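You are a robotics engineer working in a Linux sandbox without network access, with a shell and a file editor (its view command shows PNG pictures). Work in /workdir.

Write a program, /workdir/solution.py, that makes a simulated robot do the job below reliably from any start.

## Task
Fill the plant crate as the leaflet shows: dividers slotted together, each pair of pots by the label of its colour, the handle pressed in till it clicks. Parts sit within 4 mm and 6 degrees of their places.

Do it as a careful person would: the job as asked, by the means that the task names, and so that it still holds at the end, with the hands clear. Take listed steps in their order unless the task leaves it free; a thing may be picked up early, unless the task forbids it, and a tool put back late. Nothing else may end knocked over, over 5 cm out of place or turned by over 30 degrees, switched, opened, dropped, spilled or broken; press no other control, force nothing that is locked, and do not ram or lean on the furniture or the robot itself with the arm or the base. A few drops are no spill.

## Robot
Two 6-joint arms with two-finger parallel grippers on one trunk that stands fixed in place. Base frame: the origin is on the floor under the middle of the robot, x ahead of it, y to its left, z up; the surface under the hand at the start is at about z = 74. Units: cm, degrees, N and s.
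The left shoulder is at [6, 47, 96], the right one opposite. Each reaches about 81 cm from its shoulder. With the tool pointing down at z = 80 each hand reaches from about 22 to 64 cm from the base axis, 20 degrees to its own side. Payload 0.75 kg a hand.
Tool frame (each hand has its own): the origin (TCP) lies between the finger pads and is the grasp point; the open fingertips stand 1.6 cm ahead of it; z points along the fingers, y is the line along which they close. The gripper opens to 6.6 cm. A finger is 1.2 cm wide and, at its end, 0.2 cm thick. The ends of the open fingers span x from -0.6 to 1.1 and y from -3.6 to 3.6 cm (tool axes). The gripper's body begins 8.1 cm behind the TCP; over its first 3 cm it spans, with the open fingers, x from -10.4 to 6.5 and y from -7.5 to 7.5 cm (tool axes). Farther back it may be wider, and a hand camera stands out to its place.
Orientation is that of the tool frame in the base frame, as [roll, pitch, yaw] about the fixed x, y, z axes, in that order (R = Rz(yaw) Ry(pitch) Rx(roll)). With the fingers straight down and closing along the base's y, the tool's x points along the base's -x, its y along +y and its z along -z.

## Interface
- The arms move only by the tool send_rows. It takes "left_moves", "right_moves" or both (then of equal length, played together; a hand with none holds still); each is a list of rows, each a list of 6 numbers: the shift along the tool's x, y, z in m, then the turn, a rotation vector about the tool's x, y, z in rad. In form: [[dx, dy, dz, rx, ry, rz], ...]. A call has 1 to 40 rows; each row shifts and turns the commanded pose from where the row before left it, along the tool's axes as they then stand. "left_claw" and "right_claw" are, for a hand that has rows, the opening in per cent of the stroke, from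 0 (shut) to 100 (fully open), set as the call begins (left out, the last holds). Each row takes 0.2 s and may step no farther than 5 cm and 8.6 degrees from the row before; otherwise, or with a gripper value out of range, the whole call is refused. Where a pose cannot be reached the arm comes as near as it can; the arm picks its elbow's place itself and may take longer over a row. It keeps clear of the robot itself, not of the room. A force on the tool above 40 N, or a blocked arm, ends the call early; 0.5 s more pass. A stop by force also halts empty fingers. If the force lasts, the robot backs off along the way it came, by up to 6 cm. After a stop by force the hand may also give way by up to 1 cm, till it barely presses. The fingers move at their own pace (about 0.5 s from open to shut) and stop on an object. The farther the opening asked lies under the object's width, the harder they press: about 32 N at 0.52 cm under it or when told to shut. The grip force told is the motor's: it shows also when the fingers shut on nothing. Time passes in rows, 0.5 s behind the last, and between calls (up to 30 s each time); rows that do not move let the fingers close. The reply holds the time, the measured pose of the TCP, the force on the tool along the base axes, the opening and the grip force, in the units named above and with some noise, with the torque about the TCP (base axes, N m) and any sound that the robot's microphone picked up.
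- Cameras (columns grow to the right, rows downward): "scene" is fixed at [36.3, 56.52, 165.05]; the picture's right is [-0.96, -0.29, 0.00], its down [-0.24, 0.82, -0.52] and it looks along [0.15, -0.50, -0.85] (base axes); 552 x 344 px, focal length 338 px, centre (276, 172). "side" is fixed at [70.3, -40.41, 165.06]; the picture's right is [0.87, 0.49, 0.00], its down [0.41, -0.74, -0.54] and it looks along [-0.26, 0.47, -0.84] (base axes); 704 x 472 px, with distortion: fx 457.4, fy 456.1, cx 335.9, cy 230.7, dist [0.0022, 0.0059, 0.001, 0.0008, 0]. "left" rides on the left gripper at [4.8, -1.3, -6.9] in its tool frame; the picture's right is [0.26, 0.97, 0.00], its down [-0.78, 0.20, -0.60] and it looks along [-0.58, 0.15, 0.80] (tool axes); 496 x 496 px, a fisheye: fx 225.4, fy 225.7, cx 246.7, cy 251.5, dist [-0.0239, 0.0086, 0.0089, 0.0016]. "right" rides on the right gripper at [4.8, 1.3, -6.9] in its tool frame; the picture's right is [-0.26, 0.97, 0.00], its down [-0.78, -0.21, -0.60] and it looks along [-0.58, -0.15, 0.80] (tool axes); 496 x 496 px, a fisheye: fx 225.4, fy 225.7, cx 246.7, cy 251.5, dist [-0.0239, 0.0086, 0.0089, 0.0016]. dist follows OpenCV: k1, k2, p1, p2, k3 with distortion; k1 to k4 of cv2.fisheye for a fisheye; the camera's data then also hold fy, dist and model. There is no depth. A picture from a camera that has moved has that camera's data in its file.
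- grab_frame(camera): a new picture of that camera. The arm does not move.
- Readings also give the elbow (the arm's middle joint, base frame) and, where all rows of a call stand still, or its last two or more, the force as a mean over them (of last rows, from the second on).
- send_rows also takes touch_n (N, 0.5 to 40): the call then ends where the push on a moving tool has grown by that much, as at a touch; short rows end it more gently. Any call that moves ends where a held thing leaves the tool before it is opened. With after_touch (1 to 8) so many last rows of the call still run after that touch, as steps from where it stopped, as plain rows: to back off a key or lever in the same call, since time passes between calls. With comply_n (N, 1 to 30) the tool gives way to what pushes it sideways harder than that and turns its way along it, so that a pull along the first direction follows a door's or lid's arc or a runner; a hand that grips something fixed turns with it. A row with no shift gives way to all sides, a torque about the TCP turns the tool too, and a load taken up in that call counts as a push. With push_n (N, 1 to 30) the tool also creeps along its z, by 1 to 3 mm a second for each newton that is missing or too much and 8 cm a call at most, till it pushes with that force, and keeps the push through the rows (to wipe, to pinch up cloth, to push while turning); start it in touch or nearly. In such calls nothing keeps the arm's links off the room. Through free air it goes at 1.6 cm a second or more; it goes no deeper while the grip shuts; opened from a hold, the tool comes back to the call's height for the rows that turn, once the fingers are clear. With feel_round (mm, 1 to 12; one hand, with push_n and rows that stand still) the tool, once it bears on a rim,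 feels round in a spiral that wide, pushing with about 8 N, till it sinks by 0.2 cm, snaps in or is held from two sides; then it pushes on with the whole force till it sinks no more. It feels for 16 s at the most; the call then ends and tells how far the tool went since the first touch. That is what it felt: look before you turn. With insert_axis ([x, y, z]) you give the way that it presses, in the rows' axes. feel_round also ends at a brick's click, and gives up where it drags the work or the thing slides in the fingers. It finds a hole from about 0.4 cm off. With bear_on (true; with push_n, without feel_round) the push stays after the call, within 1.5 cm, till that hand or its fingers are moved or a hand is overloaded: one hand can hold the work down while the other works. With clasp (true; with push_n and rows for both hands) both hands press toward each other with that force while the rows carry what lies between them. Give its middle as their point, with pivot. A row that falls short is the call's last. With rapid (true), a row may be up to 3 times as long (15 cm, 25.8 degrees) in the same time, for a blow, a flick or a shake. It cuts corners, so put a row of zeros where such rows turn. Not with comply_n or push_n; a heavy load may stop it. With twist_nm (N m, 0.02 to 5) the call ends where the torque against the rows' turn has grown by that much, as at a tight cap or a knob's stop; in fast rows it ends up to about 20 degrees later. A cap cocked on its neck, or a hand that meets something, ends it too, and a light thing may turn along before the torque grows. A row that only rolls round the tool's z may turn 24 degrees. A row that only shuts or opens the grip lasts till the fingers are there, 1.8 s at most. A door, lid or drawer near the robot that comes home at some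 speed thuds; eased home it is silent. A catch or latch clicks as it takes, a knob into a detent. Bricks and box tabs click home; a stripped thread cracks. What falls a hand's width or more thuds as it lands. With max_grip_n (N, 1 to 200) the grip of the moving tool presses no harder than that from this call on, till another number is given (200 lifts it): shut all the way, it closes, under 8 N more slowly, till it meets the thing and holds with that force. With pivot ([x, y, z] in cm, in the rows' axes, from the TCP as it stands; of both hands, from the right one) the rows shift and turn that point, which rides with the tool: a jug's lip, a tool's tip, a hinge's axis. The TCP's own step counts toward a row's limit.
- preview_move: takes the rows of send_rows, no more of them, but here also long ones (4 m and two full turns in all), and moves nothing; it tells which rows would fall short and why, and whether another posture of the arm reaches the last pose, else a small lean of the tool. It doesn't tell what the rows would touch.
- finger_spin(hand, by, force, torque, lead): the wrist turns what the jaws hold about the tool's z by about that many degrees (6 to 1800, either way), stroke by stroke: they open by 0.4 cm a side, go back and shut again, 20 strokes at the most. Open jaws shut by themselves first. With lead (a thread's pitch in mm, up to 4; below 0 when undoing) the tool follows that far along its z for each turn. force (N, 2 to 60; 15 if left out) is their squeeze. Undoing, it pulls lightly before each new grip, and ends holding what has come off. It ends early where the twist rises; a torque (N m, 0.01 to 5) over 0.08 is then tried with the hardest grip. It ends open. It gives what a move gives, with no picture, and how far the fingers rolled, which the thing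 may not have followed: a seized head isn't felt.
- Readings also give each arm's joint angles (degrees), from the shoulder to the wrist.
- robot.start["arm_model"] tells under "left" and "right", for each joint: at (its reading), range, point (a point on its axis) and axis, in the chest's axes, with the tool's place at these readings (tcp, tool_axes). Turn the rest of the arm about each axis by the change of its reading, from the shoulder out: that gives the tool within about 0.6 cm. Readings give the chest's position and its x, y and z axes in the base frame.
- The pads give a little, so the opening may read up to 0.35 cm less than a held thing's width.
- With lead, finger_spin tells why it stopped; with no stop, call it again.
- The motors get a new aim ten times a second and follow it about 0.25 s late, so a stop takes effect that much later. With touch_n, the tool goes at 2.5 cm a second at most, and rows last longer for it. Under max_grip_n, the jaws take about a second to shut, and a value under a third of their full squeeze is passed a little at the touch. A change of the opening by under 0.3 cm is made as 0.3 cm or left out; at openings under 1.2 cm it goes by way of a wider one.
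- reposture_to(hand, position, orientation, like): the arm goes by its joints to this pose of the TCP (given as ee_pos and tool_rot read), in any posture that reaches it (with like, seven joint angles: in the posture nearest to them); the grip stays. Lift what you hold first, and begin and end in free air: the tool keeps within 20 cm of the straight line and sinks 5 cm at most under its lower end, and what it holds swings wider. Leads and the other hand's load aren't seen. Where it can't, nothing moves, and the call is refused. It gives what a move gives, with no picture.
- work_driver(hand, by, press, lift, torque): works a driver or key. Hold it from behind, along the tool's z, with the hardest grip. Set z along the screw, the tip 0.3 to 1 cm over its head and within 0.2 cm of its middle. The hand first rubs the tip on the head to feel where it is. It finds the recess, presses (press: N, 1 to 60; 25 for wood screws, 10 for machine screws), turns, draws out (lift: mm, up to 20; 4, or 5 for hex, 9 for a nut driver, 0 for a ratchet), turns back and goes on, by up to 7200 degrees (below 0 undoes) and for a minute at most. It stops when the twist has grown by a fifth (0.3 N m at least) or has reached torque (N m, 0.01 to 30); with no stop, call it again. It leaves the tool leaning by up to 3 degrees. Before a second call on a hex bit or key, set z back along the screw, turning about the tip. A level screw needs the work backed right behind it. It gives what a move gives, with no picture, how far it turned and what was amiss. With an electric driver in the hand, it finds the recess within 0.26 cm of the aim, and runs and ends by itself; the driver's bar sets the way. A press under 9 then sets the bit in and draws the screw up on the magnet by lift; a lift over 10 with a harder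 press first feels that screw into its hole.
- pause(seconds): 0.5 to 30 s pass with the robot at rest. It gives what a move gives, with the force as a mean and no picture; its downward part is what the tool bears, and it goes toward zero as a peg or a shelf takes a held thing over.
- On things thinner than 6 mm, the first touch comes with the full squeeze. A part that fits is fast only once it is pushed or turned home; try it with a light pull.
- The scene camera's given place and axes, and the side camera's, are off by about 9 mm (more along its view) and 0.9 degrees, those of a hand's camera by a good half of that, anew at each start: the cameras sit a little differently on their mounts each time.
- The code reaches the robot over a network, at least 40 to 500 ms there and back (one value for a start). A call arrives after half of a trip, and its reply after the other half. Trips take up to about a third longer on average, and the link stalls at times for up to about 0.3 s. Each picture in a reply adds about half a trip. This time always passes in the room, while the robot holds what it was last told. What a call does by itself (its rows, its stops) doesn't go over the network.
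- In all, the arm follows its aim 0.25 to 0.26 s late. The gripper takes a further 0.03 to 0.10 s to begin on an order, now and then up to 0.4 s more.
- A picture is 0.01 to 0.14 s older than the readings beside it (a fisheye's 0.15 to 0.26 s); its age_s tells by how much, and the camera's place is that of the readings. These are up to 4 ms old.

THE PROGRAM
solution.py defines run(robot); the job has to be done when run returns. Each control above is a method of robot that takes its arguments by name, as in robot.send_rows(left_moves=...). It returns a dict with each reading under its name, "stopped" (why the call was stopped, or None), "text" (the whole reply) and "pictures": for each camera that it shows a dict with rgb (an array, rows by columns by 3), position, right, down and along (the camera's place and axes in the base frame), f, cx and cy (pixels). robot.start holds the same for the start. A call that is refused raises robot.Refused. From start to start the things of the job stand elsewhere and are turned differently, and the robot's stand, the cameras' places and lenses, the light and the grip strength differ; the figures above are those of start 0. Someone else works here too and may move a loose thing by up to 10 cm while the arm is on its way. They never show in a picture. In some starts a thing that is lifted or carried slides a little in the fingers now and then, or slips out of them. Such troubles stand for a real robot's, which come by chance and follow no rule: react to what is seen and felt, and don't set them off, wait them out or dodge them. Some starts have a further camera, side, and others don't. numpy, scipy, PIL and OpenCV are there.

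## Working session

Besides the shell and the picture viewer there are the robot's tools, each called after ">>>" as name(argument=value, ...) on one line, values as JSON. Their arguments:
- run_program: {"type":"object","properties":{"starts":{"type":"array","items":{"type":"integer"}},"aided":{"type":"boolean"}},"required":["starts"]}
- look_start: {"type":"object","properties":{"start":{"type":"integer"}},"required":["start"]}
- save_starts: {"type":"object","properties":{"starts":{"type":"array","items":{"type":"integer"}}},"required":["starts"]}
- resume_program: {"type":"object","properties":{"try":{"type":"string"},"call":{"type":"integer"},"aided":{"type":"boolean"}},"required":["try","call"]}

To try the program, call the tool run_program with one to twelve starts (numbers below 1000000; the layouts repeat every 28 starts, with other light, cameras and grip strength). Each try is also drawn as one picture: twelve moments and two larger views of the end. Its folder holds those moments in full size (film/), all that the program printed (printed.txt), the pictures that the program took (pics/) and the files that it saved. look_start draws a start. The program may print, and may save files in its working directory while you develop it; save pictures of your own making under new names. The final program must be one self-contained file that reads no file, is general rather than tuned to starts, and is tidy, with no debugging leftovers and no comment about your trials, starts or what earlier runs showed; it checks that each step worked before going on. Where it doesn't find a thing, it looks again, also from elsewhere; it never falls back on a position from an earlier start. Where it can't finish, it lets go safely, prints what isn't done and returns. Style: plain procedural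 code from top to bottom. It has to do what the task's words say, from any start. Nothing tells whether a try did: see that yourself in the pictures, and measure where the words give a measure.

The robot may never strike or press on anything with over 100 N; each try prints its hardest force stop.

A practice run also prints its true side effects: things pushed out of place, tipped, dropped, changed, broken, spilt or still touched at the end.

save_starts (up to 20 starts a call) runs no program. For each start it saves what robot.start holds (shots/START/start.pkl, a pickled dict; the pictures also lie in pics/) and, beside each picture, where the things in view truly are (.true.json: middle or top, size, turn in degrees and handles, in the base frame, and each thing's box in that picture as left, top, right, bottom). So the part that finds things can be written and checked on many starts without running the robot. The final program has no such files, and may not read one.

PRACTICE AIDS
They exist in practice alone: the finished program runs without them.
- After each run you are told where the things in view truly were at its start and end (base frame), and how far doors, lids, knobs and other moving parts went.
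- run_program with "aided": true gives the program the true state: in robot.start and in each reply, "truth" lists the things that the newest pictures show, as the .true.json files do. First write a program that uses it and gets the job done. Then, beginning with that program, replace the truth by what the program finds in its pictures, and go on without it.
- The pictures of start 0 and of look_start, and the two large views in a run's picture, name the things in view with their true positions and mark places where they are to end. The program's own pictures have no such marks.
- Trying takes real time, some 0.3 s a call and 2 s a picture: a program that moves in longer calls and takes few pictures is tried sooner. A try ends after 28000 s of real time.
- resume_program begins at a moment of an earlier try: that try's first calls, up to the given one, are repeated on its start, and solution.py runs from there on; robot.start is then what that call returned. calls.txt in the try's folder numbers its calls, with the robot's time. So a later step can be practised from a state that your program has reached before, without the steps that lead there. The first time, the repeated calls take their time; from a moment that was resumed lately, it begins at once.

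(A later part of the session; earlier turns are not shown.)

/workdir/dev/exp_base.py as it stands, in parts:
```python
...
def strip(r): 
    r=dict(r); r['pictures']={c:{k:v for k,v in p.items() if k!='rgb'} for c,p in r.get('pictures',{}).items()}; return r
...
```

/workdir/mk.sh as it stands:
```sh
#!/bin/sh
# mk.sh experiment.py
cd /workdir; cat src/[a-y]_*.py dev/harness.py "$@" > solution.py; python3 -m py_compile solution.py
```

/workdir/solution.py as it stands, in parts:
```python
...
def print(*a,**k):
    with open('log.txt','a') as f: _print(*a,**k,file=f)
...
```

```bash
cd /workdir; cut -c1-170 runs/052_start126/log.txt | grep -v TRUTH | head -70
```

```text
  look 176 r:board 23/27
  pot? [  4. -40.] 0.65 0.51 [  4.92 -39.61   2.03] 0.93 0.18
  pot? [  6. -42.] 0.29 0.38 [  6.22 -41.24   2.02] 0.55 0.18
  pot? [  3. -38.] 0.19 0.52 [  4.84 -39.53   2.03] 0.91 0.18
  in cell? 0.0 [0. 0. 0.]
  in cell? 0.0 [0. 0. 0.]
  look 178 r:board 80/89 r:crate 66/67
  pot? [  4. -39.] 0.64 0.73 [  4.89 -39.57   2.03] 0.94 0.18
pot 6 [  3.64 -37.8    1.63] 0.18 [0. 0. 7.]
  look 180 r:board 11/11 r:pot 65/75
   grasp miss [ 2.62 -0.12 -0.67  0.22 -0.3  -0.14]
   gap 4.42
   SLIDE pot 2 [2.85 0.09 0.01] [ 0.1   0.48 -0.02]
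  look 183 r:board 3/4 r:pot 55/67
  look 185 r:board 32/32 r:pot 47/67
  look 187 r:board 11/12 r:pot 52/67
  look 191 r:board 14/14 r:pot 70/73
  look 193 r:board 24/33 r:pot 60/72
   grasp miss [0.77 2.18 0.22 0.4  0.1  0.08]
   gap 4.42
  look 196 r:board 23/24 r:pot 42/62
  look 198 r:board 86/101 r:pot 36/61
  look 200 r:board 31/33 r:pot 42/61
  look 205 r:board 30/34
  pot? [ 13. -39.] 0.79 0.92 [ 12.84 -38.92   2.22] 0.42 1.0
pot 6 [ 12.84 -38.92   0.02] 1.0 [ 0.  0. 95.]
  look 207 r:board 18/20 r:pot 67/74
   grasp miss [ 2.09  1.41  1.56  0.22 -0.32 -0.2 ]
   gap 4.45
  look 210 r:board 8/8 r:pot 56/69
  look 212 r:board 69/70 r:crate 170/179 r:pot 47/67
  look 215 r:board 63/66 r:crate 116/122 r:pot 51/67
   pot over [ 0.02 -0.09  3.51]
  look 219 r:board 98/105 r:crate 238/248 r:pot 62/75
pot 6 seated [ 0.35  0.4   0.08 -0.03  0.03 -0.06]
STEP 10 yellow pot checkpoint 219
  look 221 r:board 16/16 r:pot 70/75
   grasp miss [ 1.1   0.03  0.9  -0.06 -0.2  -0.18]
   gap 4.42
  look 225 r:board 11/11 r:pot 56/67
  look 227 r:board 136/177 r:crate 159/173 r:pot 55/67
  look 229 r:board 109/136 r:crate 126/138 r:pot 50/67
   pot over [ 0.32 -0.94  3.96]
  look 233 r:board 169/233 r:crate 154/189 r:pot 66/75
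pot 2 seated [-0.93 -0.45  0.1  -0.04  0.06  0.03]
STEP 11 yellow pot checkpoint 233
  look 235 r:board 194/255 r:crate 290/296 r:pot 28/48 r:pot 47/52 r:pot 41/72 r:pot 42/74 r:pot 62/78 r:pot 67/75
pots [np.float64(1.2), np.float64(1.3), np.float64(1.6), np.float64(0.8), np.float64(0.7), np.float64(0.8)]
STEP 12 centring the pots checkpoint 235
  look 238 l:board 149/259 l:crate 104/141 l:label 121/133
   grasp miss [-1.38 -0.76  0.22  0.35  0.04 -0.  ]
   gap 0.2
  look 241 l:board 125/203 l:label 65/79
  look 246 l:board 24/24 l:crate 147/157 l:label 92/102 r:board 158/222 r:crate 114/152 r:label 93/152
checkpoint 246
  look 249 l:board 20/21 l:crate 140/152 l:label 98/103 r:board 159/212 r:crate 117/152 r:label 90/141
   hover [0.66 0.78 5.36]
  look 252 l:board 17/17 l:crate 131/135 l:label 76/83 r:board 155/218 r:crate 114/148 r:label 67/116
   entered [ -1.47   0.93 -11.66]
  look 255 l:board 14/14 l:crate 114/115 l:label 65/68 r:board 137/198 r:crate 118/149 r:label 67/102
   lowered [ 0.54 -1.13  1.84]
  look 259 l:board 25/26 l:crate 146/164 l:label 101/122 r:board 157/221 r:crate 118/150 r:label 72/132
label 2 seated [ 0.15 -1.33  0.25 -0.43 -0.69 -0.42]
STEP 13 yellow label checkpoint 259
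  look 261 l:board 178/253 l:crate 147/184 l:label 113/131
   grasp miss [0.09 0.67 0.22 0.28 0.   0.04]
   gap 0.2
  look 264 l:board 101/149 l:label 54/76
  look 269 l:board 14/14 l:crate 98/117 l:label 86/95 r:board 142/212 r:crate 120/151 r:label 106/145
checkpoint 269
```

```bash
cd /workdir; cat dev/final.py dev/head.txt; python3 dev/final.py /tmp/final.py; cd dev; python3 t_pots.py 051
```

```text
import re,glob,ast,sys
text=open('/workdir/dev/head.txt').read()
for f in sorted(glob.glob('/workdir/src/[a-y]_*.py')):
    body=''.join(l for l in open(f) if not re.match(r'\s*(trace\w*|checkpoint)\(',l)).strip('\n')
    text+=body+'\n\n\n'
text=re.sub(r'\n{4,}','\n\n\n',text).rstrip('\n')+'\n'
out=sys.argv[1] if len(sys.argv)>1 else '/workdir/solution.py'
open(out,'w').write(text)
tree=ast.parse(text)
for i,l in enumerate(text.split('\n'),1):
    if len(l)>120: print('long',i,len(l))
loads={n.id for n in ast.walk(tree) if isinstance(n,ast.Name) and isinstance(n.ctx,ast.Load)}
import builtins
top=set()
for n in tree.body:
    names=[n.name] if isinstance(n,(ast.FunctionDef,ast.ClassDef)) else [a.asname or a.name for a in n.names] if isinstance(n,(ast.Import,ast.ImportFrom)) else [x.id for t in getattr(n,'targets',[]) for x in ast.walk(t) if isinstance(x,ast.Name)]
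    for x in names:
        if x in top: print('twice',x)
        top.add(x)
        if x not in loads and x!='run': print('unused top',x)
for n in tree.body:
    if isinstance(n,ast.FunctionDef):
        st={x.id for x in ast.walk(n) if isinstance(x,ast.Name) and isinstance(x.ctx,ast.Store)}|{x.arg for x in ast.walk(n) if isinstance(x,ast.arg)}|{x.name for x in ast.walk(n) if isinstance(x,ast.ExceptHandler) and x.name}
        ld={x.id for x in ast.walk(n) if isinstance(x,ast.Name) and isinstance(x.ctx,ast.Load)}
        for x in st-ld-{'_'}: print('unused',n.name,x)
        for x in ld-st-top-set(dir(builtins)): print('undefined',n.name,x)
        for x in st&top: print('shadows',n.name,x)
print(len(text.split('\n')),'lines')
"""Fills the plant crate: dividers, pots, labels and handle.

The arms are soft and their readings are off by several degrees, so every fine move is steered by the hand cameras:
models of the board, the crate and the parts are fitted to the edges in their pictures. The left hand fits the
dividers, labels and handle, the right hand the pots. Each step is checked, and done again where it has failed.
"""
1918 lines
start112 [ 1.2 -0.1] [ 0.  -0.9] [ 0.9 -0.1] [ 0.1 -0.2] [ 0.8 -0. ] [0.9 0.1] max 1.2
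start113 [1.  1.1] [-0.8 -0.9] [ 0.8 -1.1] [ 1.2 -0.1] [-0.2  0.1] [-0.   0.9] max 1.5
start116 [0.4 0.6] [-0.   0.2] [2.9 1. ] [-0.6 -1.8] [ 0.4 -0.2] [0.3 1.7] max 3.0
start118 [0.4 0.1] [-0.4  0.9] [1.1 0.7] [ 0.9 -0.8] [0.6 0.6] [-0.5  1.4] max 1.5
start123 [-1.4  0.4] [ 0.2 -0.5] [-0.8  0.4] [-0.2  0.5] [-0.7 -1. ] [-1.  1.] max 1.5
start131 [0.4 0.7] [0.4 0.3] [-1.  -1.3] [-1.  -1.8] [-1.5  0.7] [-0.5  0.3] max 2.0
start134 [0.9 1.3] [0.9 1.8] [ 0.2 -0.5] [-0.2 -0.2] [ 1.5 -0.2] [1.2 0. ] max 2.0
after release 46 est [ 0.04 -0.19] [0.79 0.73] true [0.09 0.1 ] [0.94 0.82] est-true [-0.05 -0.3 ] [0.58 0.36]
at check 42 est [ 0.19 -0.24] [0.7  0.76] true [0.21 0.12] [0.87 0.85] est-true [-0.02 -0.36] [0.61 0.38]
seat axes: over [-0.12  0.01] [0.8  0.72] seated [ 0.04 -0.19] [0.79 0.73] diff [1.13 0.96]
```

```bash
cd /workdir; rm -rf src_v8; cp -r src src_v8; python3 dev/final.py; grep -nE "trace|checkpoint|truth|pickle|open\(" solution.py; sed -n 1,85p solution.py; cat src/f_find.py
```

```text
1918 lines
483:# The truth lies off the reading by a bias (joint offsets and a small rest), learnt from pictures.
"""Fills the plant crate: dividers, pots, labels and handle.

The arms are soft and their readings are off by several degrees, so every fine move is steered by the hand cameras:
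models of the board, the crate and the parts are fitted to the edges in their pictures. The left hand fits the
dividers, labels and handle, the right hand the pots. Each step is checked, and done again where it has failed.
"""
from functools import lru_cache
from itertools import product
from types import SimpleNamespace

import numpy as np
import cv2
from scipy.optimize import linear_sum_assignment
from scipy.spatial import ConvexHull
from scipy.spatial.transform import Rotation
from scipy.ndimage import gaussian_filter1d

# ---------------------------------------------------------------- poses (4 x 4, cm)


def turn(x=0.0, y=0.0, z=0.0):
    """Rotation by degrees about the fixed x, y and z axes."""
    return Rotation.from_euler("xyz", [x, y, z], degrees=True).as_matrix()


def pose(place=(0, 0, 0), rotation=None):
    T = np.eye(4)
    T[:3, 3] = place
    if rotation is not None:
        T[:3, :3] = rotation
    return T


def inverse(T):
    return pose(-T[:3, :3].T @ T[:3, 3], T[:3, :3].T)


def carry(T, points):
    return np.asarray(points, float) @ T[:3, :3].T + T[:3, 3]


def rotvec(R):
    return Rotation.from_matrix(R).as_rotvec()


def nudge(T, step):
    """T shifted by step[:3] and turned about its own origin by step[3:], in the outer axes."""
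    return pose(T[:3, 3] + step[:3], Rotation.from_rotvec(step[3:]).as_matrix() @ T[:3, :3])


def raised(T, height):
    return pose(T[:3, 3] + (0, 0, height), T[:3, :3])


def backed(T, distance):
    """A tool pose drawn back along its fingers."""
    return T @ pose((0, 0, -distance))


def step_between(A, B):
    return np.r_[B[:3, 3] - A[:3, 3], rotvec(B[:3, :3] @ A[:3, :3].T)]


def apart(A, B):
    return np.linalg.norm(A[:3, 3] - B[:3, 3])


def heading(T):
    return np.degrees(np.arctan2(T[1, 0], T[0, 0]))


def unit(v):
    v = np.asarray(v, float)
    return v / (np.linalg.norm(v, axis=-1, keepdims=True) + 1e-12)


def skew(v):
    return np.array([[0, -v[2], v[1]], [v[2], 0, -v[0]], [-v[1], v[0], 0]])


# ---------------------------------------------------------------- shapes
# A shape has edges, which are looked for in pictures, and convex solids, which hide edges.
# An edge sample is a row: point, tangent, way into the face, kind of colour change on that way, radius, flare.
# With a radius the sample is the outline of a round bar or cone about that point; its sign tells the side.

# ---------------------------------------------------------------- finding things from afar

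CELL = 0.5


def level_grid(half_x, half_y):
    x, y = np.meshgrid(np.arange(-half_x, half_x + 0.1, CELL), np.arange(-half_y, half_y + 0.1, CELL), indexing="ij")
    return np.stack([x, y, 0 * x], -1)


def top_view(picture, camera, points):
    """The picture's colours at a grid of points, and where it shows them."""
    points = carry(inverse(camera), points)
    return colours_at(picture, project(picture, points)), in_view(picture, points)


def blueness(colour):
    return (colour[..., 2] - colour[..., 0]) / (colour.sum(-1) + 60)


def find_rectangle(views, grid, half_x, half_y, margin, yaws):
    """Pose of the rectangle that stands out most from its margin in these top views (values, where seen)."""
    spots = level_grid(*[np.ceil(np.hypot(half_x, half_y) + margin)] * 2)
    best = (-np.inf, None)
    for yaw in yaws:
        outside = (np.abs(spots @ turn(z=yaw))[..., :2] - (half_x, half_y)).max(-1)
        inner, outer = ((outside > low) & (outside <= low + margin) for low in (-margin, 0))
        score = 0
        for values, seen in views:
            means = []
            for band in (inner, outer):
                total, sight = (cv2.filter2D(layer.astype(np.float32), -1, band / band.sum(),
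                                             borderType=cv2.BORDER_CONSTANT) for layer in (values * seen, seen))
                means.append(total / (sight + 1e-3))
            score = score + (means[0] - means[1]) * sight
        at = np.unravel_index(np.argmax(score), score.shape)
        if score[at] > best[0]:
            best = (score[at], pose(grid[at], turn(z=yaw)))
    return best[1]


def guess_board(pictures):
    grid = level_grid(45, 75) + (48, 0, BOARD_TOP)
    views = []
    for picture in pictures:
        colour, seen = top_view(picture, camera_pose(picture), grid)
        views.append((blueness(colour), seen & (colour.max(-1) > 60)))
    return find_rectangle(views, grid, 16, 43, 4, range(-30, 31, 3))
```

>>> run_program(starts=[200,201,202,203,204,205,206,207,208,209], aided=false)

```text
start 200: the program ran to its end; ended at 538 s after 320 calls; force stops 0; side effects: none; picture: runs/053_start200/film.png
truly, at the start (base frame, cm): short divider middle [49.5, 23.3, 76.8], turned -90.0 degrees; short divider middle [53.5, 23.3, 76.8], turned -90.0 degrees; long divider middle [57.5, 23.3, 76.8], turned -90.0 degrees; potted purple pup middle [66.6, -37.1, 78.3], turned 29.0 degrees; potted purple pup middle [52.2, -47.4, 78.3], turned 117.0 degrees; purple label middle [41.5, 15.8, 79.8], turned -90.0 degrees; potted green pup middle [45.2, -31.4, 78.3], turned 143.0 degrees; potted green pup middle [57.4, -39.9, 78.3], turned -84.0 degrees; green label middle [41.5, 30.8, 79.8], turned -90.0 degrees; potted yellow pup middle [43.0, -16.2, 78.3], turned -81.0 degrees; potted yellow pup middle [45.0, -44.7, 78.3], turned -83.0 degrees; yellow label middle [41.5, 23.3, 79.8], turned -90.0 degrees; crate handle middle [65.3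, 23.3, 82.4], turned -90.0 degrees; blue potting board middle [52.5, -5.2, 76.1], turned -90.0 degrees; plant crate middle [57.0, -5.2, 77.1], turned -90.0 degrees
truly, at the end (base frame, cm): short divider middle [44.1, -3.7, 77.1], turned 9.0 degrees; short divider middle [43.0, 2.8, 77.1], turned 9.0 degrees; long divider middle [43.6, -0.5, 77.1], turned -81.0 degrees; potted purple pup middle [45.8, 6.6, 78.9], turned 73.0 degrees; potted purple pup middle [39.3, 5.5, 78.9], turned 175.0 degrees; purple label middle [49.3, 7.1, 80.1], turned -81.0 degrees; potted green pup middle [46.8, 0.0, 78.9], turned 171.0 degrees; potted green pup middle [40.4, -1.0, 78.9], turned -38.0 degrees; green label middle [50.4, 0.7, 80.1], turned -81.0 degrees; potted yellow pup middle [47.8, -6.4, 78.9], turned -76.0 degrees; potted yellow pup middle [41.5, -7.3, 78.9], turned -38.0 degrees; yellow label middle [51.6, -5.8, 80.1], turned -81.0 degrees; crate handle middle [43.5, -0.5, 83.6], turned -81.0 degrees; plant crate middle [43.5, -0.5, 77.1], turned -81.0 degrees; blue potting board middle [52.5, -5.2, 76.1], turned -90.0 degrees
Trying again: the pot 2 is not where it was.
The crate is filled and its handle has clicked home.

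start 201: the program ran to its end; ended at 547 s after 335 calls; force stops 0; side effects: none; picture: runs/053_start201/film.png
truly, at the start (base frame, cm): short divider middle [49.5, 28.3, 76.8], turned -90.0 degrees; short divider middle [53.5, 28.3, 76.8], turned -90.0 degrees; long divider middle [57.5, 28.3, 76.8], turned -90.0 degrees; potted purple pup middle [54.6, -27.7, 78.3], turned 51.0 degrees; potted purple pup middle [37.1, -10.7, 78.3], turned -10.0 degrees; purple label middle [41.5, 20.8, 79.8], turned -90.0 degrees; potted green pup middle [40.0, -1.2, 78.3], turned -165.0 degrees; potted green pup middle [64.6, -37.3, 78.3], turned 116.0 degrees; green label middle [41.5, 35.8, 79.8], turned -90.0 degrees; potted yellow pup middle [36.8, -31.1, 78.3], turned -7.0 degrees; potted yellow pup middle [49.5, -37.1, 78.3], turned 103.0 degrees; yellow label middle [41.5, 28.3, 79.8], turned -90.0 degrees; crate handle middle [65.3, 28.3, 82.4], turned -90.0 degrees; blue potting board middle [52.5, -0.2, 76.1], turned -90.0 degrees; plant crate middle [57.0, -0.2, 77.1], turned -90.0 degrees
truly, at the end (base frame, cm): short divider middle [43.6, -0.9, 77.1], turned 9.0 degrees; short divider middle [42.6, 5.6, 77.1], turned 9.0 degrees; long divider middle [43.1, 2.3, 77.1], turned -81.0 degrees; potted purple pup middle [38.9, 8.3, 78.9], turned 89.0 degrees; potted purple pup middle [45.3, 9.3, 78.9], turned -5.0 degrees; purple label middle [48.9, 9.9, 80.1], turned -81.0 degrees; potted green pup middle [46.4, 2.8, 78.9], turned -168.0 degrees; potted green pup middle [39.8, 1.7, 78.9], turned 162.0 degrees; green label middle [49.9, 3.4, 80.1], turned -81.0 degrees; potted yellow pup middle [40.9, -4.7, 78.9], turned 17.0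 degrees; potted yellow pup middle [47.5, -3.7, 78.9], turned 137.0 degrees; yellow label middle [51.0, -3.1, 80.1], turned -81.0 degrees; crate handle middle [43.1, 2.3, 83.6], turned -81.0 degrees; plant crate middle [43.1, 2.3, 77.1], turned -81.0 degrees; blue potting board middle [52.5, -0.2, 76.1], turned -90.0 degrees
The crate is filled and its handle has clicked home.

start 202: the program ran to its end; ended at 489 s after 316 calls; force stops 0; side effects: none; picture: runs/053_start202/film.png
truly, at the start (base frame, cm): short divider middle [44.5, 33.3, 76.8], turned -90.0 degrees; short divider middle [48.5, 33.3, 76.8], turned -90.0 degrees; long divider middle [52.5, 33.3, 76.8], turned -90.0 degrees; potted purple pup middle [49.6, -29.3, 78.3], turned 1.0 degrees; potted purple pup middle [44.0, -37.1, 78.3], turned -140.0 degrees; purple label middle [36.5, 25.8, 79.8], turned -90.0 degrees; potted green pup middle [52.0, -15.1, 78.3], turned 25.0 degrees; potted green pup middle [60.1, -27.7, 78.3], turned 108.0 degrees; green label middle [36.5, 40.8, 79.8], turned -90.0 degrees; potted yellow pup middle [38.8, -19.9, 78.3], turned -54.0 degrees; potted yellow pup middle [31.7, -11.5, 78.3], turned 156.0 degrees; yellow label middle [36.5, 33.3, 79.8], turned -90.0 degrees; crate handle middle [60.3, 33.3, 82.4], turned -90.0 degrees; blue potting board middle [47.5, 4.8, 76.1], turned -90.0 degrees; plant crate middle [52.0, 4.8, 77.1], turned -90.0 degrees
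truly, at the end (base frame, cm): short divider middle [38.3, 0.2, 77.1], turned 5.0 degrees; short divider middle [37.7, 6.8, 77.1], turned 5.0 degrees; long divider middle [37.9, 3.4, 77.1], turned -85.0 degrees; potted purple pup middle [40.7, 10.4, 78.9], turned 38.0 degrees; potted purple pup middle [34.2, 9.9, 78.9], turned -89.0 degrees; purple label middle [44.3, 10.6, 80.1], turned -85.0 degrees; potted green pup middle [41.3, 3.7, 78.9], turned 46.0 degrees; potted green pup middle [34.7, 3.2, 78.9], turned 149.0 degrees; green label middle [44.8, 4.1, 80.1], turned -85.0 degrees; potted yellow pup middle [41.8, -2.8, 78.9], turned -47.0 degrees; potted yellow pup middle [35.2, -3.3, 78.9], turned 158.0 degrees; yellow label middle [45.4, -2.5, 80.1], turned -85.0 degrees; crate handle middle [38.0, 3.5, 83.6], turned -85.0 degrees; plant crate middle [38.0, 3.5, 77.1], turned -85.0 degrees; blue potting board middle [47.5, 4.8, 76.1], turned -90.0 degrees; crate leaflet middle [80.2, 7.2, 87.3], turned -92.0 degrees
Trying again: the pot 5 slipped out of the fingers.
The crate is filled and its handle has clicked home.

start 203: the program ran to its end; ended at 573 s after 309 calls; force stops 0; side effects: none; picture: runs/053_start203/film.png
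truly, at the start (base frame, cm): short divider middle [39.5, 33.3, 76.8], turned -90.0 degrees; short divider middle [43.5, 33.3, 76.8], turned -90.0 degrees; long divider middle [47.5, 33.3, 76.8], turned -90.0 degrees; potted purple pup middle [51.7, -32.7, 78.3], turned -151.0 degrees; potted purple pup middle [38.2, -27.4, 78.3], turned -177.0 degrees; purple label middle [31.5, 25.8, 79.8], turned -90.0 degrees; potted green pup middle [33.1, 15.1, 78.3], turned -13.0 degrees; potted green pup middle [52.5, -21.7, 78.3], turned -96.0 degrees; green label middle [31.5, 40.8, 79.8], turned -90.0 degrees; potted yellow pup middle [29.7, -23.8, 78.3], turned -144.0 degrees; potted yellow pup middle [42.0, -16.7, 78.3], turned 25.0 degrees; yellow label middle [31.5, 33.3, 79.8], turned -90.0 degrees; crate handle middle [55.3, 33.3, 82.4], turned -90.0 degrees; plant crate middle [47.0, 4.8, 77.1], turned -90.0 degrees; blue potting board middle [42.5, 4.8, 76.1], turned -90.0 degrees
truly, at the end (base frame, cm): short divider middle [37.5, -1.2, 77.1], turned 1.0 degrees; short divider middle [37.4, 5.4, 77.1], turned 1.0 degrees; long divider middle [37.5, 2.0, 77.1], turned -89.0 degrees; potted purple pup middle [34.1, 8.6, 78.9], turned -105.0 degrees; potted purple pup middle [40.6, 8.7, 78.9], turned -150.0 degrees; purple label middle [44.3, 8.9, 80.1], turned -89.0 degrees; potted green pup middle [34.3, 2.1, 78.9], turned -20.0 degrees; potted green pup middle [40.7, 2.1, 78.9], turned -69.0 degrees; green label middle [44.5, 2.2, 80.1], turned -89.0 degrees; potted yellow pup middle [34.4, -4.5, 78.9], turned -131.0 degrees; potted yellow pup middle [40.9, -4.5, 78.9], turned 37.0 degrees; yellow label middle [44.5, -4.3, 80.1], turned -89.0 degrees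; crate handle middle [37.5, 2.1, 83.6], turned -89.0 degrees; plant crate middle [37.5, 2.1, 77.1], turned -89.0 degrees; blue potting board middle [42.5, 4.8, 76.1], turned -90.0 degrees; crate leaflet middle [76.9, 12.9, 87.3], turned -103.0 degrees
The crate is filled and its handle has clicked home.

start 204: the program ran to its end; ended at 556 s after 319 calls; force stops 0; side effects: none; picture: runs/053_start204/film.png
truly, at the start (base frame, cm): short divider middle [44.5, 33.3, 76.8], turned -90.0 degrees; short divider middle [48.5, 33.3, 76.8], turned -90.0 degrees; long divider middle [52.5, 33.3, 76.8], turned -90.0 degrees; potted purple pup middle [54.8, -24.1, 78.3], turned -84.0 degrees; potted purple pup middle [31.7, -15.7, 78.3], turned -135.0 degrees; purple label middle [36.5, 25.8, 79.8], turned -90.0 degrees; potted green pup middle [37.7, -34.1, 78.3], turned 28.0 degrees; potted green pup middle [51.5, -32.2, 78.3], turned -90.0 degrees; green label middle [36.5, 40.8, 79.8], turned -90.0 degrees; potted yellow pup middle [39.6, -7.7, 78.3], turned 63.0 degrees; potted yellow pup middle [43.7, -25.2, 78.3], turned -52.0 degrees; yellow label middle [36.5, 33.3, 79.8], turned -90.0 degrees; crate handle middle [60.3, 33.3, 82.4], turned -90.0 degrees; blue potting board middle [47.5, 4.8, 76.1], turned -90.0 degrees; plant crate middle [52.0, 4.8, 77.1], turned -90.0 degrees
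truly, at the end (base frame, cm): short divider middle [37.9, -0.5, 77.1], turned 0.0 degrees; short divider middle [37.8, 6.1, 77.1], turned 0.0 degrees; long divider middle [37.8, 2.8, 77.1], turned -90.0 degrees; potted purple pup middle [41.0, 9.6, 78.9], turned -50.0 degrees; potted purple pup middle [34.5, 9.4, 78.9], turned -122.0 degrees; purple label middle [44.7, 9.5, 80.1], turned -90.0 degrees; potted green pup middle [34.6, 3.1, 78.9], turned 67.0 degrees; potted green pup middle [41.1, 2.9, 78.9], turned -53.0 degrees; green label middle [44.8, 2.9, 80.1], turned -90.0 degrees; potted yellow pup middle [34.6, -3.6, 78.9], turned 70.0 degrees; potted yellow pup middle [41.2, -3.7, 78.9], turned -31.0 degrees; yellow label middle [44.8, -3.8, 80.1], turned -90.0 degrees; crate handle middle [37.8, 2.8, 83.6], turned -90.0 degrees; plant crate middle [37.8, 2.8, 77.1], turned -90.0 degrees; blue potting board middle [47.5, 4.8, 76.1], turned -90.0 degrees
The crate is filled and its handle has clicked home.

start 205: the program ran to its end; ended at 598 s after 318 calls; force stops 0; side effects: none; picture: runs/053_start205/film.png
truly, at the start (base frame, cm): short divider middle [39.5, 23.3, 76.8], turned -90.0 degrees; short divider middle [43.5, 23.3, 76.8], turned -90.0 degrees; long divider middle [47.5, 23.3, 76.8], turned -90.0 degrees; potted purple pup middle [47.0, -43.0, 78.3], turned 73.0 degrees; potted purple pup middle [38.9, -46.8, 78.3], turned -147.0 degrees; purple label middle [31.5, 15.8, 79.8], turned -90.0 degrees; potted green pup middle [28.3, -41.4, 78.3], turned -117.0 degrees; potted green pup middle [56.2, -37.9, 78.3], turned -117.0 degrees; green label middle [31.5, 30.8, 79.8], turned -90.0 degrees; potted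 yellow pup middle [28.9, -32.2, 78.3], turned -80.0 degrees; potted yellow pup middle [33.7, 4.9, 78.3], turned -34.0 degrees; yellow label middle [31.5, 23.3, 79.8], turned -90.0 degrees; crate handle middle [55.3, 23.3, 82.4], turned -90.0 degrees; blue potting board middle [42.5, -5.2, 76.1], turned -90.0 degrees; plant crate middle [47.0, -5.2, 77.1], turned -90.0 degrees
truly, at the end (base frame, cm): short divider middle [36.7, -2.4, 77.1], turned 0.0 degrees; short divider middle [36.7, 4.2, 77.1], turned 0.0 degrees; long divider middle [36.7, 0.8, 77.1], turned -90.0 degrees; potted purple pup middle [40.0, 7.5, 78.9], turned 125.0 degrees; potted purple pup middle [33.3, 7.4, 78.9], turned -84.0 degrees; purple label middle [43.6, 7.4, 80.1], turned -90.0 degrees; potted green pup middle [39.9, 0.9, 78.9], turned -76.0 degrees; potted green pup middle [33.4, 1.0, 78.9], turned -66.0 degrees; green label middle [43.6, 0.9, 80.1], turned -90.0 degrees; potted yellow pup middle [33.3, -5.7, 78.9], turned -58.0 degrees; potted yellow pup middle [40.1, -5.8, 78.9], turned -45.0 degrees; yellow label middle [43.6, -5.8, 80.1], turned -90.0 degrees; crate handle middle [36.7, 0.9, 83.6], turned -90.0 degrees; plant crate middle [36.7, 0.9, 77.1], turned -90.0 degrees; blue potting board middle [42.5, -5.2, 76.1], turned -90.0 degrees
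The crate is filled and its handle has clicked home.

start 206: the program ran to its end; ended at 512 s after 342 calls; force stops 0; side effects: none; picture: runs/053_start206/film.png
truly, at the start (base frame, cm): short divider middle [49.5, 28.3, 76.8], turned -90.0 degrees; short divider middle [53.5, 28.3, 76.8], turned -90.0 degrees; long divider middle [57.5, 28.3, 76.8], turned -90.0 degrees; potted purple pup middle [66.0, -35.9, 78.3], turned 150.0 degrees; potted purple pup middle [40.0, -8.3, 78.3], turned 111.0 degrees; purple label middle [41.5, 20.8, 79.8], turned -90.0 degrees; potted green pup middle [48.0, -17.5, 78.3], turned -80.0 degrees; potted green pup middle [55.2, -31.3, 78.3], turned -29.0 degrees; green label middle [41.5, 35.8, 79.8], turned -90.0 degrees; potted yellow pup middle [37.8, -34.1, 78.3], turned -82.0 degrees; potted yellow pup middle [36.8, -24.7, 78.3], turned -27.0 degrees; yellow label middle [41.5, 28.3, 79.8], turned -90.0 degrees; crate handle middle [65.3, 28.3, 82.4], turned -90.0 degrees; blue potting board middle [52.5, -0.2, 76.1], turned -90.0 degrees; plant crate middle [57.0, -0.2, 77.1], turned -90.0 degrees
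truly, at the end (base frame, cm): short divider middle [43.8, -1.0, 77.1], turned 13.0 degrees; short divider middle [42.3, 5.5, 77.1], turned 13.0 degrees; long divider middle [43.0, 2.2, 77.1], turned -77.0 degrees; potted purple pup middle [44.9, 9.5, 78.9], turned -165.0 degrees; potted purple pup middle [38.4, 8.0, 78.9], turned 123.0 degrees; purple label middle [48.4, 10.3, 80.1], turned -77.0 degrees; potted green pup middle [46.3, 3.0, 78.9], turned -64.0 degrees; potted green pup middle [39.8, 1.5, 78.9], turned 9.0 degrees; green label middle [49.9, 3.8, 80.1], turned -77.0 degrees; potted yellow pup middle [47.7, -3.5, 78.9], turned -57.0 degrees; potted yellow pup middle [41.4, -4.8, 78.9], turned -13.0 degrees; yellow label middle [51.3, -2.6, 80.1], turned -77.0 degrees; crate handle middle [43.1, 2.3, 83.6], turned -77.0 degrees; plant crate middle [43.1, 2.3, 77.1], turned -77.0 degrees; blue potting board middle [52.5, -0.2, 76.1], turned -90.0 degrees
Trying again: a pot stands off the middle of its cell.
The crate is filled and its handle has clicked home.

start 207: the program ran to its end; ended at 552 s after 333 calls; force stops 0; side effects: none; picture: runs/053_start207/film.png
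truly, at the start (base frame, cm): short divider middle [44.5, 23.3, 76.8], turned -90.0 degrees; short divider middle [48.5, 23.3, 76.8], turned -90.0 degrees; long divider middle [52.5, 23.3, 76.8], turned -90.0 degrees; potted purple pup middle [55.8, -40.9, 78.3], turned 98.0 degrees; potted purple pup middle [33.5, -34.1, 78.3], turned 124.0 degrees; purple label middle [36.5, 15.8, 79.8], turned -90.0 degrees; potted green pup middle [33.3, -5.5, 78.3], turned 134.0 degrees; potted green pup middle [62.3, -33.9, 78.3], turned 50.0 degrees; green label middle [36.5, 30.8, 79.8], turned -90.0 degrees; potted yellow pup middle [36.9, -17.7, 78.3], turned -46.0 degrees; potted yellow pup middle [55.2, -23.2, 78.3], turned -108.0 degrees; yellow label middle [36.5, 23.3, 79.8], turned -90.0 degrees; crate handle middle [60.3, 23.3, 82.4], turned -90.0 degrees; blue potting board middle [47.5, -5.2, 76.1], turned -90.0 degrees; plant crate middle [52.0, -5.2, 77.1], turned -90.0 degrees
truly, at the end (base frame, cm): short divider middle [43.1, -1.3, 77.1], turned 12.0 degrees; short divider middle [41.7, 5.2, 77.1], turned 11.0 degrees; long divider middle [42.4, 1.9, 77.1], turned -78.0 degrees; potted purple pup middle [44.2, 9.0, 78.9], turned 147.0 degrees; potted purple pup middle [37.9, 7.6, 78.9], turned 159.0 degrees; purple label middle [47.9, 9.8, 80.1], turned -78.0 degrees; potted green pup middle [45.7, 2.6, 78.9], turned 130.0 degrees; potted green pup middle [39.1, 1.2, 78.9], turned 93.0 degrees; green label middle [49.3, 3.3, 80.1], turned -78.0 degrees; potted yellow pup middle [46.9, -3.9, 78.9], turned -43.0 degrees; potted yellow pup middle [40.4, -5.3, 78.9], turned -83.0 degrees; yellow label middle [50.6, -3.1, 80.1], turned -78.0 degrees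; crate handle middle [42.4, 1.9, 83.6], turned -78.0 degrees; plant crate middle [42.4, 1.9, 77.1], turned -78.0 degrees; blue potting board middle [47.5, -5.2, 76.1], turned -90.0 degrees; crate leaflet middle [82.1, -3.4, 87.3], turned -79.0 degrees
Trying again: a pot stands off the middle of its cell.
The crate is filled and its handle has clicked home.

start 208: the program ran to its end; ended at 464 s after 251 calls; force stops 0; side effects: crate pot on the floor; picture: runs/053_start208/film.png
truly, at the start (base frame, cm): short divider middle [39.5, 38.3, 76.8], turned -90.0 degrees; short divider middle [43.5, 38.3, 76.8], turned -90.0 degrees; long divider middle [47.5, 38.3, 76.8], turned -90.0 degrees; potted purple pup middle [53.0, -25.5, 78.3], turned -4.0 degrees; potted purple pup middle [28.1, -8.6, 78.3], turned -30.0 degrees; purple label middle [31.5, 30.8, 79.8], turned -90.0 degrees; potted green pup middle [29.1, 19.5, 78.3], turned -25.0 degrees; potted green pup middle [53.0, -16.5, 78.3], turned 113.0 degrees; green label middle [31.5, 45.8, 79.8], turned -90.0 degrees; potted yellow pup middle [44.2, -10.7, 78.3], turned 43.0 degrees; potted yellow pup middle [29.5, -27.5, 78.3], turned -102.0 degrees; yellow label middle [31.5, 38.3, 79.8], turned -90.0 degrees; crate handle middle [55.3, 38.3, 82.4], turned -90.0 degrees; blue potting board middle [42.5, 9.8, 76.1], turned -90.0 degrees; plant crate middle [47.0, 9.8, 77.1], turned -90.0 degrees
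truly, at the end (base frame, cm): short divider middle [39.3, -1.1, 77.1], turned 8.0 degrees; short divider middle [38.4, 5.4, 77.1], turned 8.0 degrees; long divider middle [38.8, 2.1, 77.1], turned -82.0 degrees; potted purple pup middle [53.0, -25.5, 78.3], turned -4.0 degrees; potted purple pup middle [36.4, -25.6, 2.2], turned 75.0 degrees; purple label middle [31.5, 30.8, 79.8], turned -90.0 degrees; potted green pup middle [29.1, 19.5, 78.3], turned -26.0 degrees; potted green pup middle [53.0, -16.5, 78.3], turned 113.0 degrees; green label middle [31.5, 45.8, 79.8], turned -90.0 degrees; potted yellow pup middle [44.0, -17.1, 78.3], turned -83.0 degrees; potted yellow pup middle [29.5, -27.5, 78.3], turned -102.0 degrees; yellow label middle [31.5, 38.3, 79.8], turned -90.0 degrees; crate handle middle [55.3, 38.3, 82.3], turned -90.0 degrees; blue potting board middle [42.5, 9.8, 76.1], turned -90.0 degrees; plant crate middle [38.9, 2.2, 77.1], turned -82.0 degrees; crate leaflet middle [71.9, 20.6, 87.3], turned -87.0 degrees
Trying again: the pot 1 slipped out of the fingers.
Trying again: the pot 6 slipped out of the fingers.
Trying again: not all six pots are to be seen.
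Trying again: not all six pots are to be seen.
Trying again: not all six pots are to be seen.
Trying again: not all six pots are to be seen.
Trying again: not all six pots are to be seen.
Stopped: not all six pots are to be seen. Not done: purple pot, purple pot, green pot, green pot, yellow pot, yellow pot, centring the pots, yellow label, green label, purple label, handle, pressing the handle home.

start 209: the program ran to its end; ended at 713 s after 405 calls; force stops 0; side effects: none; picture: runs/053_start209/film.png
truly, at the start (base frame, cm): short divider middle [44.5, 23.3, 76.8], turned -90.0 degrees; short divider middle [48.5, 23.3, 76.8], turned -90.0 degrees; long divider middle [52.5, 23.3, 76.8], turned -90.0 degrees; potted purple pup middle [60.1, -33.7, 78.3], turned -105.0 degrees; potted purple pup middle [46.0, -43.5, 78.3], turned 59.0 degrees; purple label middle [36.5, 15.8, 79.8], turned -90.0 degrees; potted green pup middle [33.9, -34.2, 78.3], turned 82.0 degrees; potted green pup middle [49.2, -33.2, 78.3], turned 51.0 degrees; green label middle [36.5, 30.8, 79.8], turned -90.0 degrees; potted yellow pup middle [42.6, -25.9, 78.3], turned 169.0 degrees; potted yellow pup middle [33.3, -2.2, 78.3], turned -97.0 degrees; yellow label middle [36.5, 23.3, 79.8], turned -90.0 degrees; crate handle middle [60.3, 23.3, 82.4], turned -90.0 degrees; blue potting board middle [47.5, -5.2, 76.1], turned -90.0 degrees; plant crate middle [52.0, -5.2, 77.1], turned -90.0 degrees
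truly, at the end (base frame, cm): short divider middle [42.4, -1.2, 77.1], turned 9.0 degrees; short divider middle [41.4, 5.4, 77.1], turned 9.0 degrees; long divider middle [41.9, 2.1, 77.1], turned -81.0 degrees; potted purple pup middle [37.8, 8.1, 78.9], turned -58.0 degrees; potted purple pup middle [44.3, 9.1, 78.9], turned 110.0 degrees; purple label middle [47.9, 9.6, 80.1], turned -81.0 degrees; potted green pup middle [38.7, 1.4, 78.9], turned 120.0 degrees; potted green pup middle [45.2, 2.4, 78.9], turned 85.0 degrees; green label middle [48.8, 3.2, 80.1], turned -81.0 degrees; potted yellow pup middle [46.1, -4.1, 78.9], turned -177.0 degrees; potted yellow pup middle [39.7, -5.1, 78.9], turned -58.0 degrees; yellow label middle [49.9, -3.4, 80.1], turned -82.0 degrees; crate handle middle [42.0, 2.1, 83.6], turned -82.0 degrees; plant crate middle [42.0, 2.1, 77.1], turned -81.0 degrees; blue potting board middle [47.5, -5.2, 76.1], turned -90.0 degrees; crate leaflet middle [76.2, -3.0, 87.3], turned -91.0 degrees
Trying again: the pot 5 is not where it was.
Trying again: a pot stands off the middle of its cell.
Trying again: a pot stands off the middle of its cell.
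Trying again: the pot 6 slipped out of the fingers.
Trying again: a pot stands off the middle of its cell.
Trying again: the pot 6 slipped out of the fingers.
Trying again: a pot stands off the middle of its cell.
The crate is filled and its handle has clicked home.
```

View /workdir/runs/053_start208/film.png

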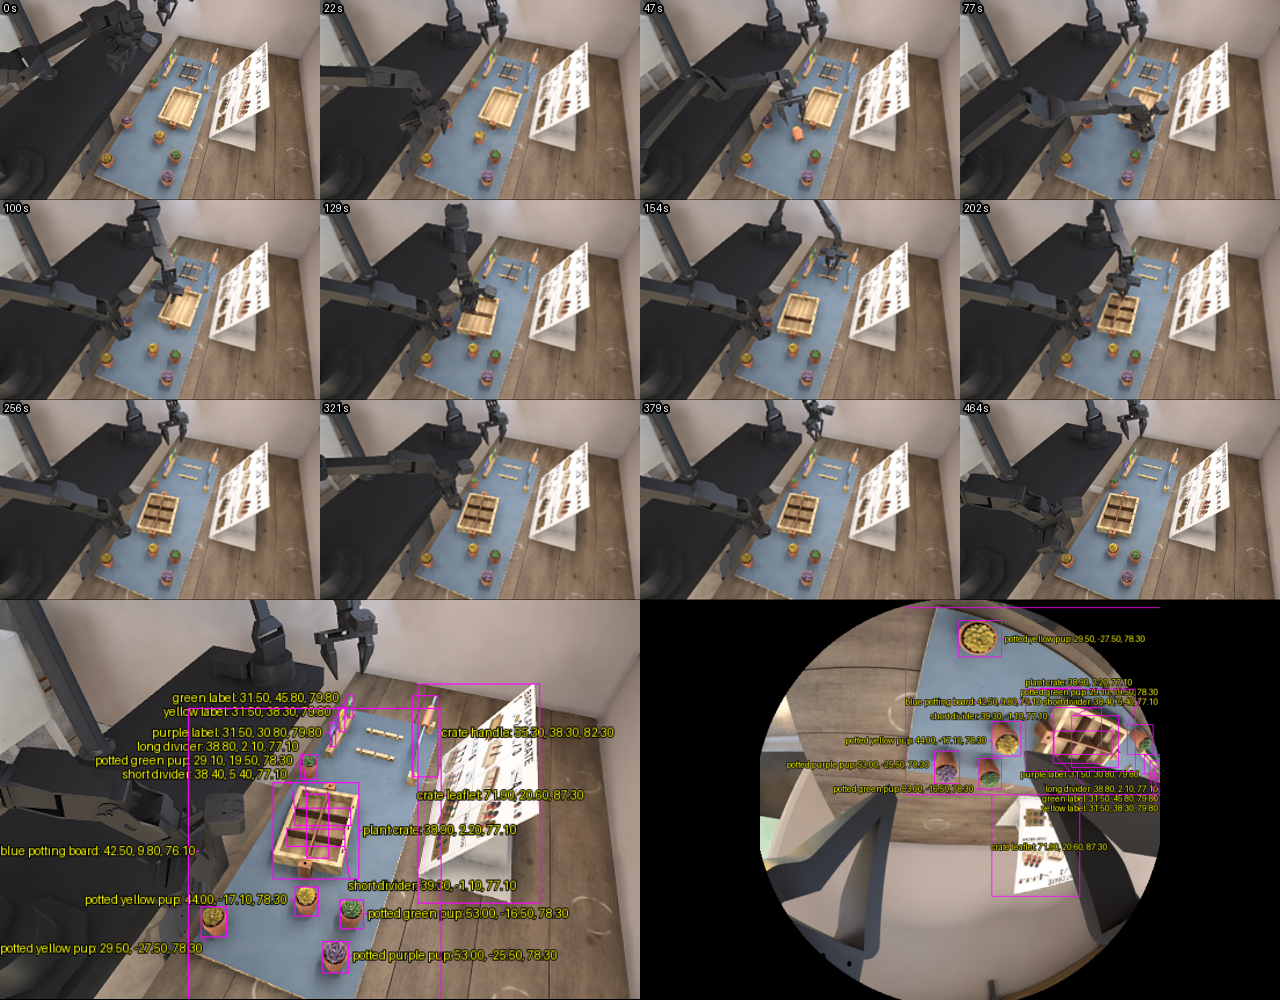

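```bash
cd /workdir; ls runs/053_start208 runs/053_start208/film; ls runs/053_start208/pics | wc -l; cat runs/053_start208/printed.txt; cat dev/t_pots.py; sed -n '1,400p' runs/053_start208/calls.txt | tr '\n' ';' | sed 's/ s send_rows//g; s/ s grab_frame/ G/g' | cut -c1-4000
```

```text
runs/053_start208:
calls.txt
film
film.png
pics
printed.txt
solution.py

runs/053_start208/film:
00_0s.png
01_22s.png
02_47s.png
03_77s.png
04_100s.png
05_129s.png
06_154s.png
07_202s.png
08_256s.png
09_321s.png
10_379s.png
11_464s.png
222
Trying again: the pot 1 slipped out of the fingers.
Trying again: the pot 6 slipped out of the fingers.
Trying again: not all six pots are to be seen.
Trying again: not all six pots are to be seen.
Trying again: not all six pots are to be seen.
Trying again: not all six pots are to be seen.
Trying again: not all six pots are to be seen.
Stopped: not all six pots are to be seen. Not done: purple pot, purple pot, green pot, green pot, yellow pot, yellow pot, centring the pots, yellow label, green label, purple label, handle, pressing the handle home.
import re,sys,glob,numpy as np
np.set_printoptions(precision=2,suppress=True,linewidth=200)
num=lambda s: np.array([float(v) for v in s.split()])
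A=[];B=[];S=[]
for d in sorted(glob.glob(f'/workdir/runs/{sys.argv[1]}_*')):
    L=open(d+'/log.txt').read().split('\n'); last=None; seen={}; over=None
    for i,l in enumerate(L):
        m=re.search(r'pot over \[(.*)\]',l)
        if m: over=num(m.group(1))
        m=re.search(r'pot . seated \[(.*)\]',l)
        if m: S.append(np.r_[over[:2],num(m.group(1))[:2]])
        if 'TRUTH' in l:
            rows=[[num(x) for x in re.findall(r'\[([^\]]*)\]',p)] for p in l.split('|')]
            if L[i-1].startswith('STEP 12'):
                B+= [np.r_[r[1],r[2]] for r in rows]; print(d[-8:],' '.join(f'{r[2].round(1)}' for r in rows), 'max',round(max(np.linalg.norm(r[2]) for r in rows),1))
            elif not any(x.startswith('STEP 12') for x in L[:i]):
                for r in rows:
                    k=tuple(r[0])
                    if k not in seen or (seen[k]!=r[1]).any(): seen[k]=r[1]; A.append(np.r_[r[1],r[2]])
for n,X in (('after release',A),('at check',B)):
    X=np.array(X); print(n,len(X),'est',X[:,:2].mean(0),X[:,:2].std(0),'true',X[:,2:].mean(0),X[:,2:].std(0),'est-true',(X[:,:2]-X[:,2:]).mean(0),(X[:,:2]-X[:,2:]).std(0))
S=np.array(S); S=S[np.abs(S).max(1)<8]; print('seat axes: over',S[:,:2].mean(0),S[:,:2].std(0),'seated',S[:,2:].mean(0),S[:,2:].std(0),'diff',(S[:,2:]-S[:,:2]).std(0))
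1 4.6;2 4.6 G;3 6.1;4 6.1 G;5 9.1;6 9.2 G;7 10.6;8 10.7 G;9 11.7 G;10 11.8 G;11 16.8;12 19.4;13 19.5 G;14 22.3;15 22.4 G;16 26.5;17 26.6 G;18 30.2;19 30.3 G;20 32.9;21 35.5;22 35.5 G;23 38.0;24 40.3;25 40.4 G;26 46.7;27 46.8 G;28 49.5;29 51.6;30 51.7 G;31 57.9;32 58.0 G;33 60.9;34 61.0 G;35 63.1;36 64.3;37 66.7;38 70.3;39 70.4 G;40 73.7;41 73.8 G;42 76.5;43 79.1;44 79.2 G;45 82.0;46 82.0 G;47 85.0;48 85.1 G;49 87.2;50 88.4;51 90.8;52 90.8 G;53 93.5;54 97.6;55 97.7 G;56 97.8 G;57 100.4;58 101.6;59 105.6;60 106.8;61 109.2;62 109.3 G;63 109.4 G;64 114.8;65 114.9 G;66 117.7;67 118.8;68 118.9 G;69 121.0;70 123.0;71 129.4;72 129.5 G;73 129.6 G;74 132.2;75 132.3 G;76 132.4 G;77 138.0;78 138.1 G;79 138.2 G;80 141.1;81 141.2 G;82 141.3 G;83 142.9;84 145.3;85 145.3 G;86 145.4 G;87 151.6;88 151.7 G;89 154.5;90 155.7;91 155.7 G;92 157.9;93 160.0;94 166.3;95 166.3 G;96 166.4 G;97 169.1;98 169.2 G;99 169.3 G;100 174.9;101 174.9 G;102 175.0 G;103 178.1;104 178.1 G;105 178.2 G;106 179.8;107 182.2;108 182.2 G;109 182.3 G;110 188.5;111 188.6 G;112 191.2;113 192.3;114 192.4 G;115 194.7;116 196.7;117 201.9;118 202.0 G;119 202.1 G;120 204.7;121 204.8 G;122 204.9 G;123 210.6;124 210.7 G;125 210.8 G;126 213.9;127 214.0 G;128 214.1 G;129 215.6;130 218.0;131 218.1 G;132 218.2 G;133 222.0;134 224.6;135 224.7 G;136 227.5;137 230.1;138 230.2 G;139 232.7;140 235.3;141 235.4 G;142 239.2;143 239.3 G;144 242.3;145 242.4 G;146 246.5;147 246.6 G;148 250.5;149 252.7;150 252.7 G;151 255.7;152 259.9;153 260.0 G;154 264.6;155 267.6;156 267.7 G;157 271.0;158 273.6;159 273.6 G;160 276.8;161 276.9 G;162 279.8;163 279.8 G;164 284.1;165 284.2 G;166 288.0;167 290.2;168 290.3 G;169 292.8;170 297.0;171 297.1 G;172 301.7;173 304.9;174 304.9 G;175 308.2;176 310.8;177 310.8 G;178 314.1;179 314.2 G;180 317.1;181 317.2 G;182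 321.4;183 321.4 G;184 325.0;185 327.0;186 327.0 G;187 330.1;188 334.3;189 334.4 G;190 339.0;191 342.0;192 342.1 G;193 345.3;194 347.9;195 348.0 G;196 351.1;197 351.2 G;198 354.1;199 354.2 G;200 358.4;201 358.5 G;202 362.2;203 364.4;204 364.5 G;205 367.4;206 371.6;207 371.6 G;208 376.2;209 379.2;210 379.3 G;211 382.7;212 385.3;213 385.4 G;214 388.6;215 388.6 G;216 391.6;217 391.6 G;218 395.7;219 395.8 G;220 399.2;221 401.4;222 401.5 G;223 404.4;224 408.6;225 408.6 G;226 413.2;227 416.2;228 416.3 G;229 419.5;230 422.1;231 422.2 G;232 425.4;233 425.5 G;234 428.4;235 428.5 G;236 432.6;237 432.6 G;238 436.3;239 438.5;240 438.6 G;241 441.2;242 445.4;243 445.5 G;244 450.1;245 453.1;246 453.3 G;247 456.5;248 459.1;249 459.2 G;250 461.6;251 463.5;
```

```bash
cd /workdir/dev; cat > meas.py <<'E'
import numpy as np,sys
# per start: crate x y yaw | 2 short, long | pots P P G G Y Y | labels P G Y | handle
def check(name,v):
    v=np.array(v.split(),float); c=v[:2]; yaw0=v[2]+90; P=v[3:].reshape(-1,2)
    fixed=np.array([(0,-3.3),(0,3.3),(0,0),(6.97,6.6),(6.97,0),(6.97,-6.6),(0,0)]); F=P[[0,1,2,9,10,11,12]]
    def loc(y,Q):
        a=np.radians(y); return (Q-c)@np.array([[np.cos(a),-np.sin(a)],[np.sin(a),np.cos(a)]])
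    yaw=min(np.linspace(yaw0-.5,yaw0+.5,21),key=lambda y:((loc(y,F)-fixed)**2).sum())
    L=loc(yaw,P[3:9]); goal=np.c_[np.sign(L[:,0])*3.3,np.repeat([6.6,0,-6.6],2)]
    ok=all(L[k,0]*L[k+1,0]<0 for k in (0,2,4))
    print(name,'pots',(10*np.linalg.norm(L-goal,axis=1)).round(1),'others max %.1f'%(10*np.linalg.norm(loc(yaw,F)-fixed,axis=1).max()),ok)
for l in sys.stdin:
    if l.strip(): check(*l.split(':'))
E
python3 meas.py <<'E'
200: 43.5 -0.5 -81  44.1 -3.7 43.0 2.8 43.6 -0.5  45.8 6.6 39.3 5.5 46.8 0.0 40.4 -1.0 47.8 -6.4 41.5 -7.3  49.3 7.1 50.4 0.7 51.6 -5.8  43.5 -0.5
201: 43.1 2.3 -81  43.6 -0.9 42.6 5.6 43.1 2.3  38.9 8.3 45.3 9.3 46.4 2.8 39.8 1.7 40.9 -4.7 47.5 -3.7  48.9 9.9 49.9 3.4 51.0 -3.1  43.1 2.3
202: 38.0 3.5 -85  38.3 0.2 37.7 6.8 37.9 3.4  40.7 10.4 34.2 9.9 41.3 3.7 34.7 3.2 41.8 -2.8 35.2 -3.3  44.3 10.6 44.8 4.1 45.4 -2.5  38.0 3.5
203: 37.5 2.1 -89  37.5 -1.2 37.4 5.4 37.5 2.0  34.1 8.6 40.6 8.7 34.3 2.1 40.7 2.1 34.4 -4.5 40.9 -4.5  44.3 8.9 44.5 2.2 44.5 -4.3  37.5 2.1
204: 37.8 2.8 -90  37.9 -0.5 37.8 6.1 37.8 2.8  41.0 9.6 34.5 9.4 34.6 3.1 41.1 2.9 34.6 -3.6 41.2 -3.7  44.7 9.5 44.8 2.9 44.8 -3.8  37.8 2.8
205: 36.7 0.9 -90  36.7 -2.4 36.7 4.2 36.7 0.8  40.0 7.5 33.3 7.4 39.9 0.9 33.4 1.0 33.3 -5.7 40.1 -5.8  43.6 7.4 43.6 0.9 43.6 -5.8  36.7 0.9
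206: 43.1 2.3 -77  43.8 -1.0 42.3 5.5 43.0 2.2  44.9 9.5 38.4 8.0 46.3 3.0 39.8 1.5 47.7 -3.5 41.4 -4.8  48.4 10.3 49.9 3.8 51.3 -2.6  43.1 2.3
207: 42.4 1.9 -78  43.1 -1.3 41.7 5.2 42.4 1.9  44.2 9.0 37.9 7.6 45.7 2.6 39.1 1.2 46.9 -3.9 40.4 -5.3  47.9 9.8 49.3 3.3 50.6 -3.1  42.4 1.9
209: 42.0 2.1 -81  42.4 -1.2 41.4 5.4 41.9 2.1  37.8 8.1 44.3 9.1 38.7 1.4 45.2 2.4 46.1 -4.1 39.7 -5.1  47.9 9.6 48.8 3.2 49.9 -3.4  42.0 2.1
E
cd ..; cp solution.py /workdir/dev/final_053.py; ./mk.sh
```

```text
200 pots [1.4 1.5 0.6 1.6 0.8 3. ] others max 1.5 True
201 pots [1.  0.4 0.5 0.9 0.4 1. ] others max 0.8 True
202 pots [0.6 1.1 0.8 0.3 0.4 0.8] others max 1.5 True
203 pots [0.5 0.9 1.2 1.2 0.9 0.7] others max 1.2 True
204 pots [1.8 0.6 3.4 0.7 2.3 0.8] others max 0.7 True
205 pots [0.4 1.8 1.  0.8 0.7 1.6] others max 1.2 True
206 pots [0.5 0.3 0.3 1.1 1.2 0.9] others max 1.4 True
207 pots [0.8 1.2 0.7 0.7 0.9 1.4] others max 0.8 True
209 pots [0.6 0.4 2.1 2.1 2.3 1.8] others max 1.1 True
```

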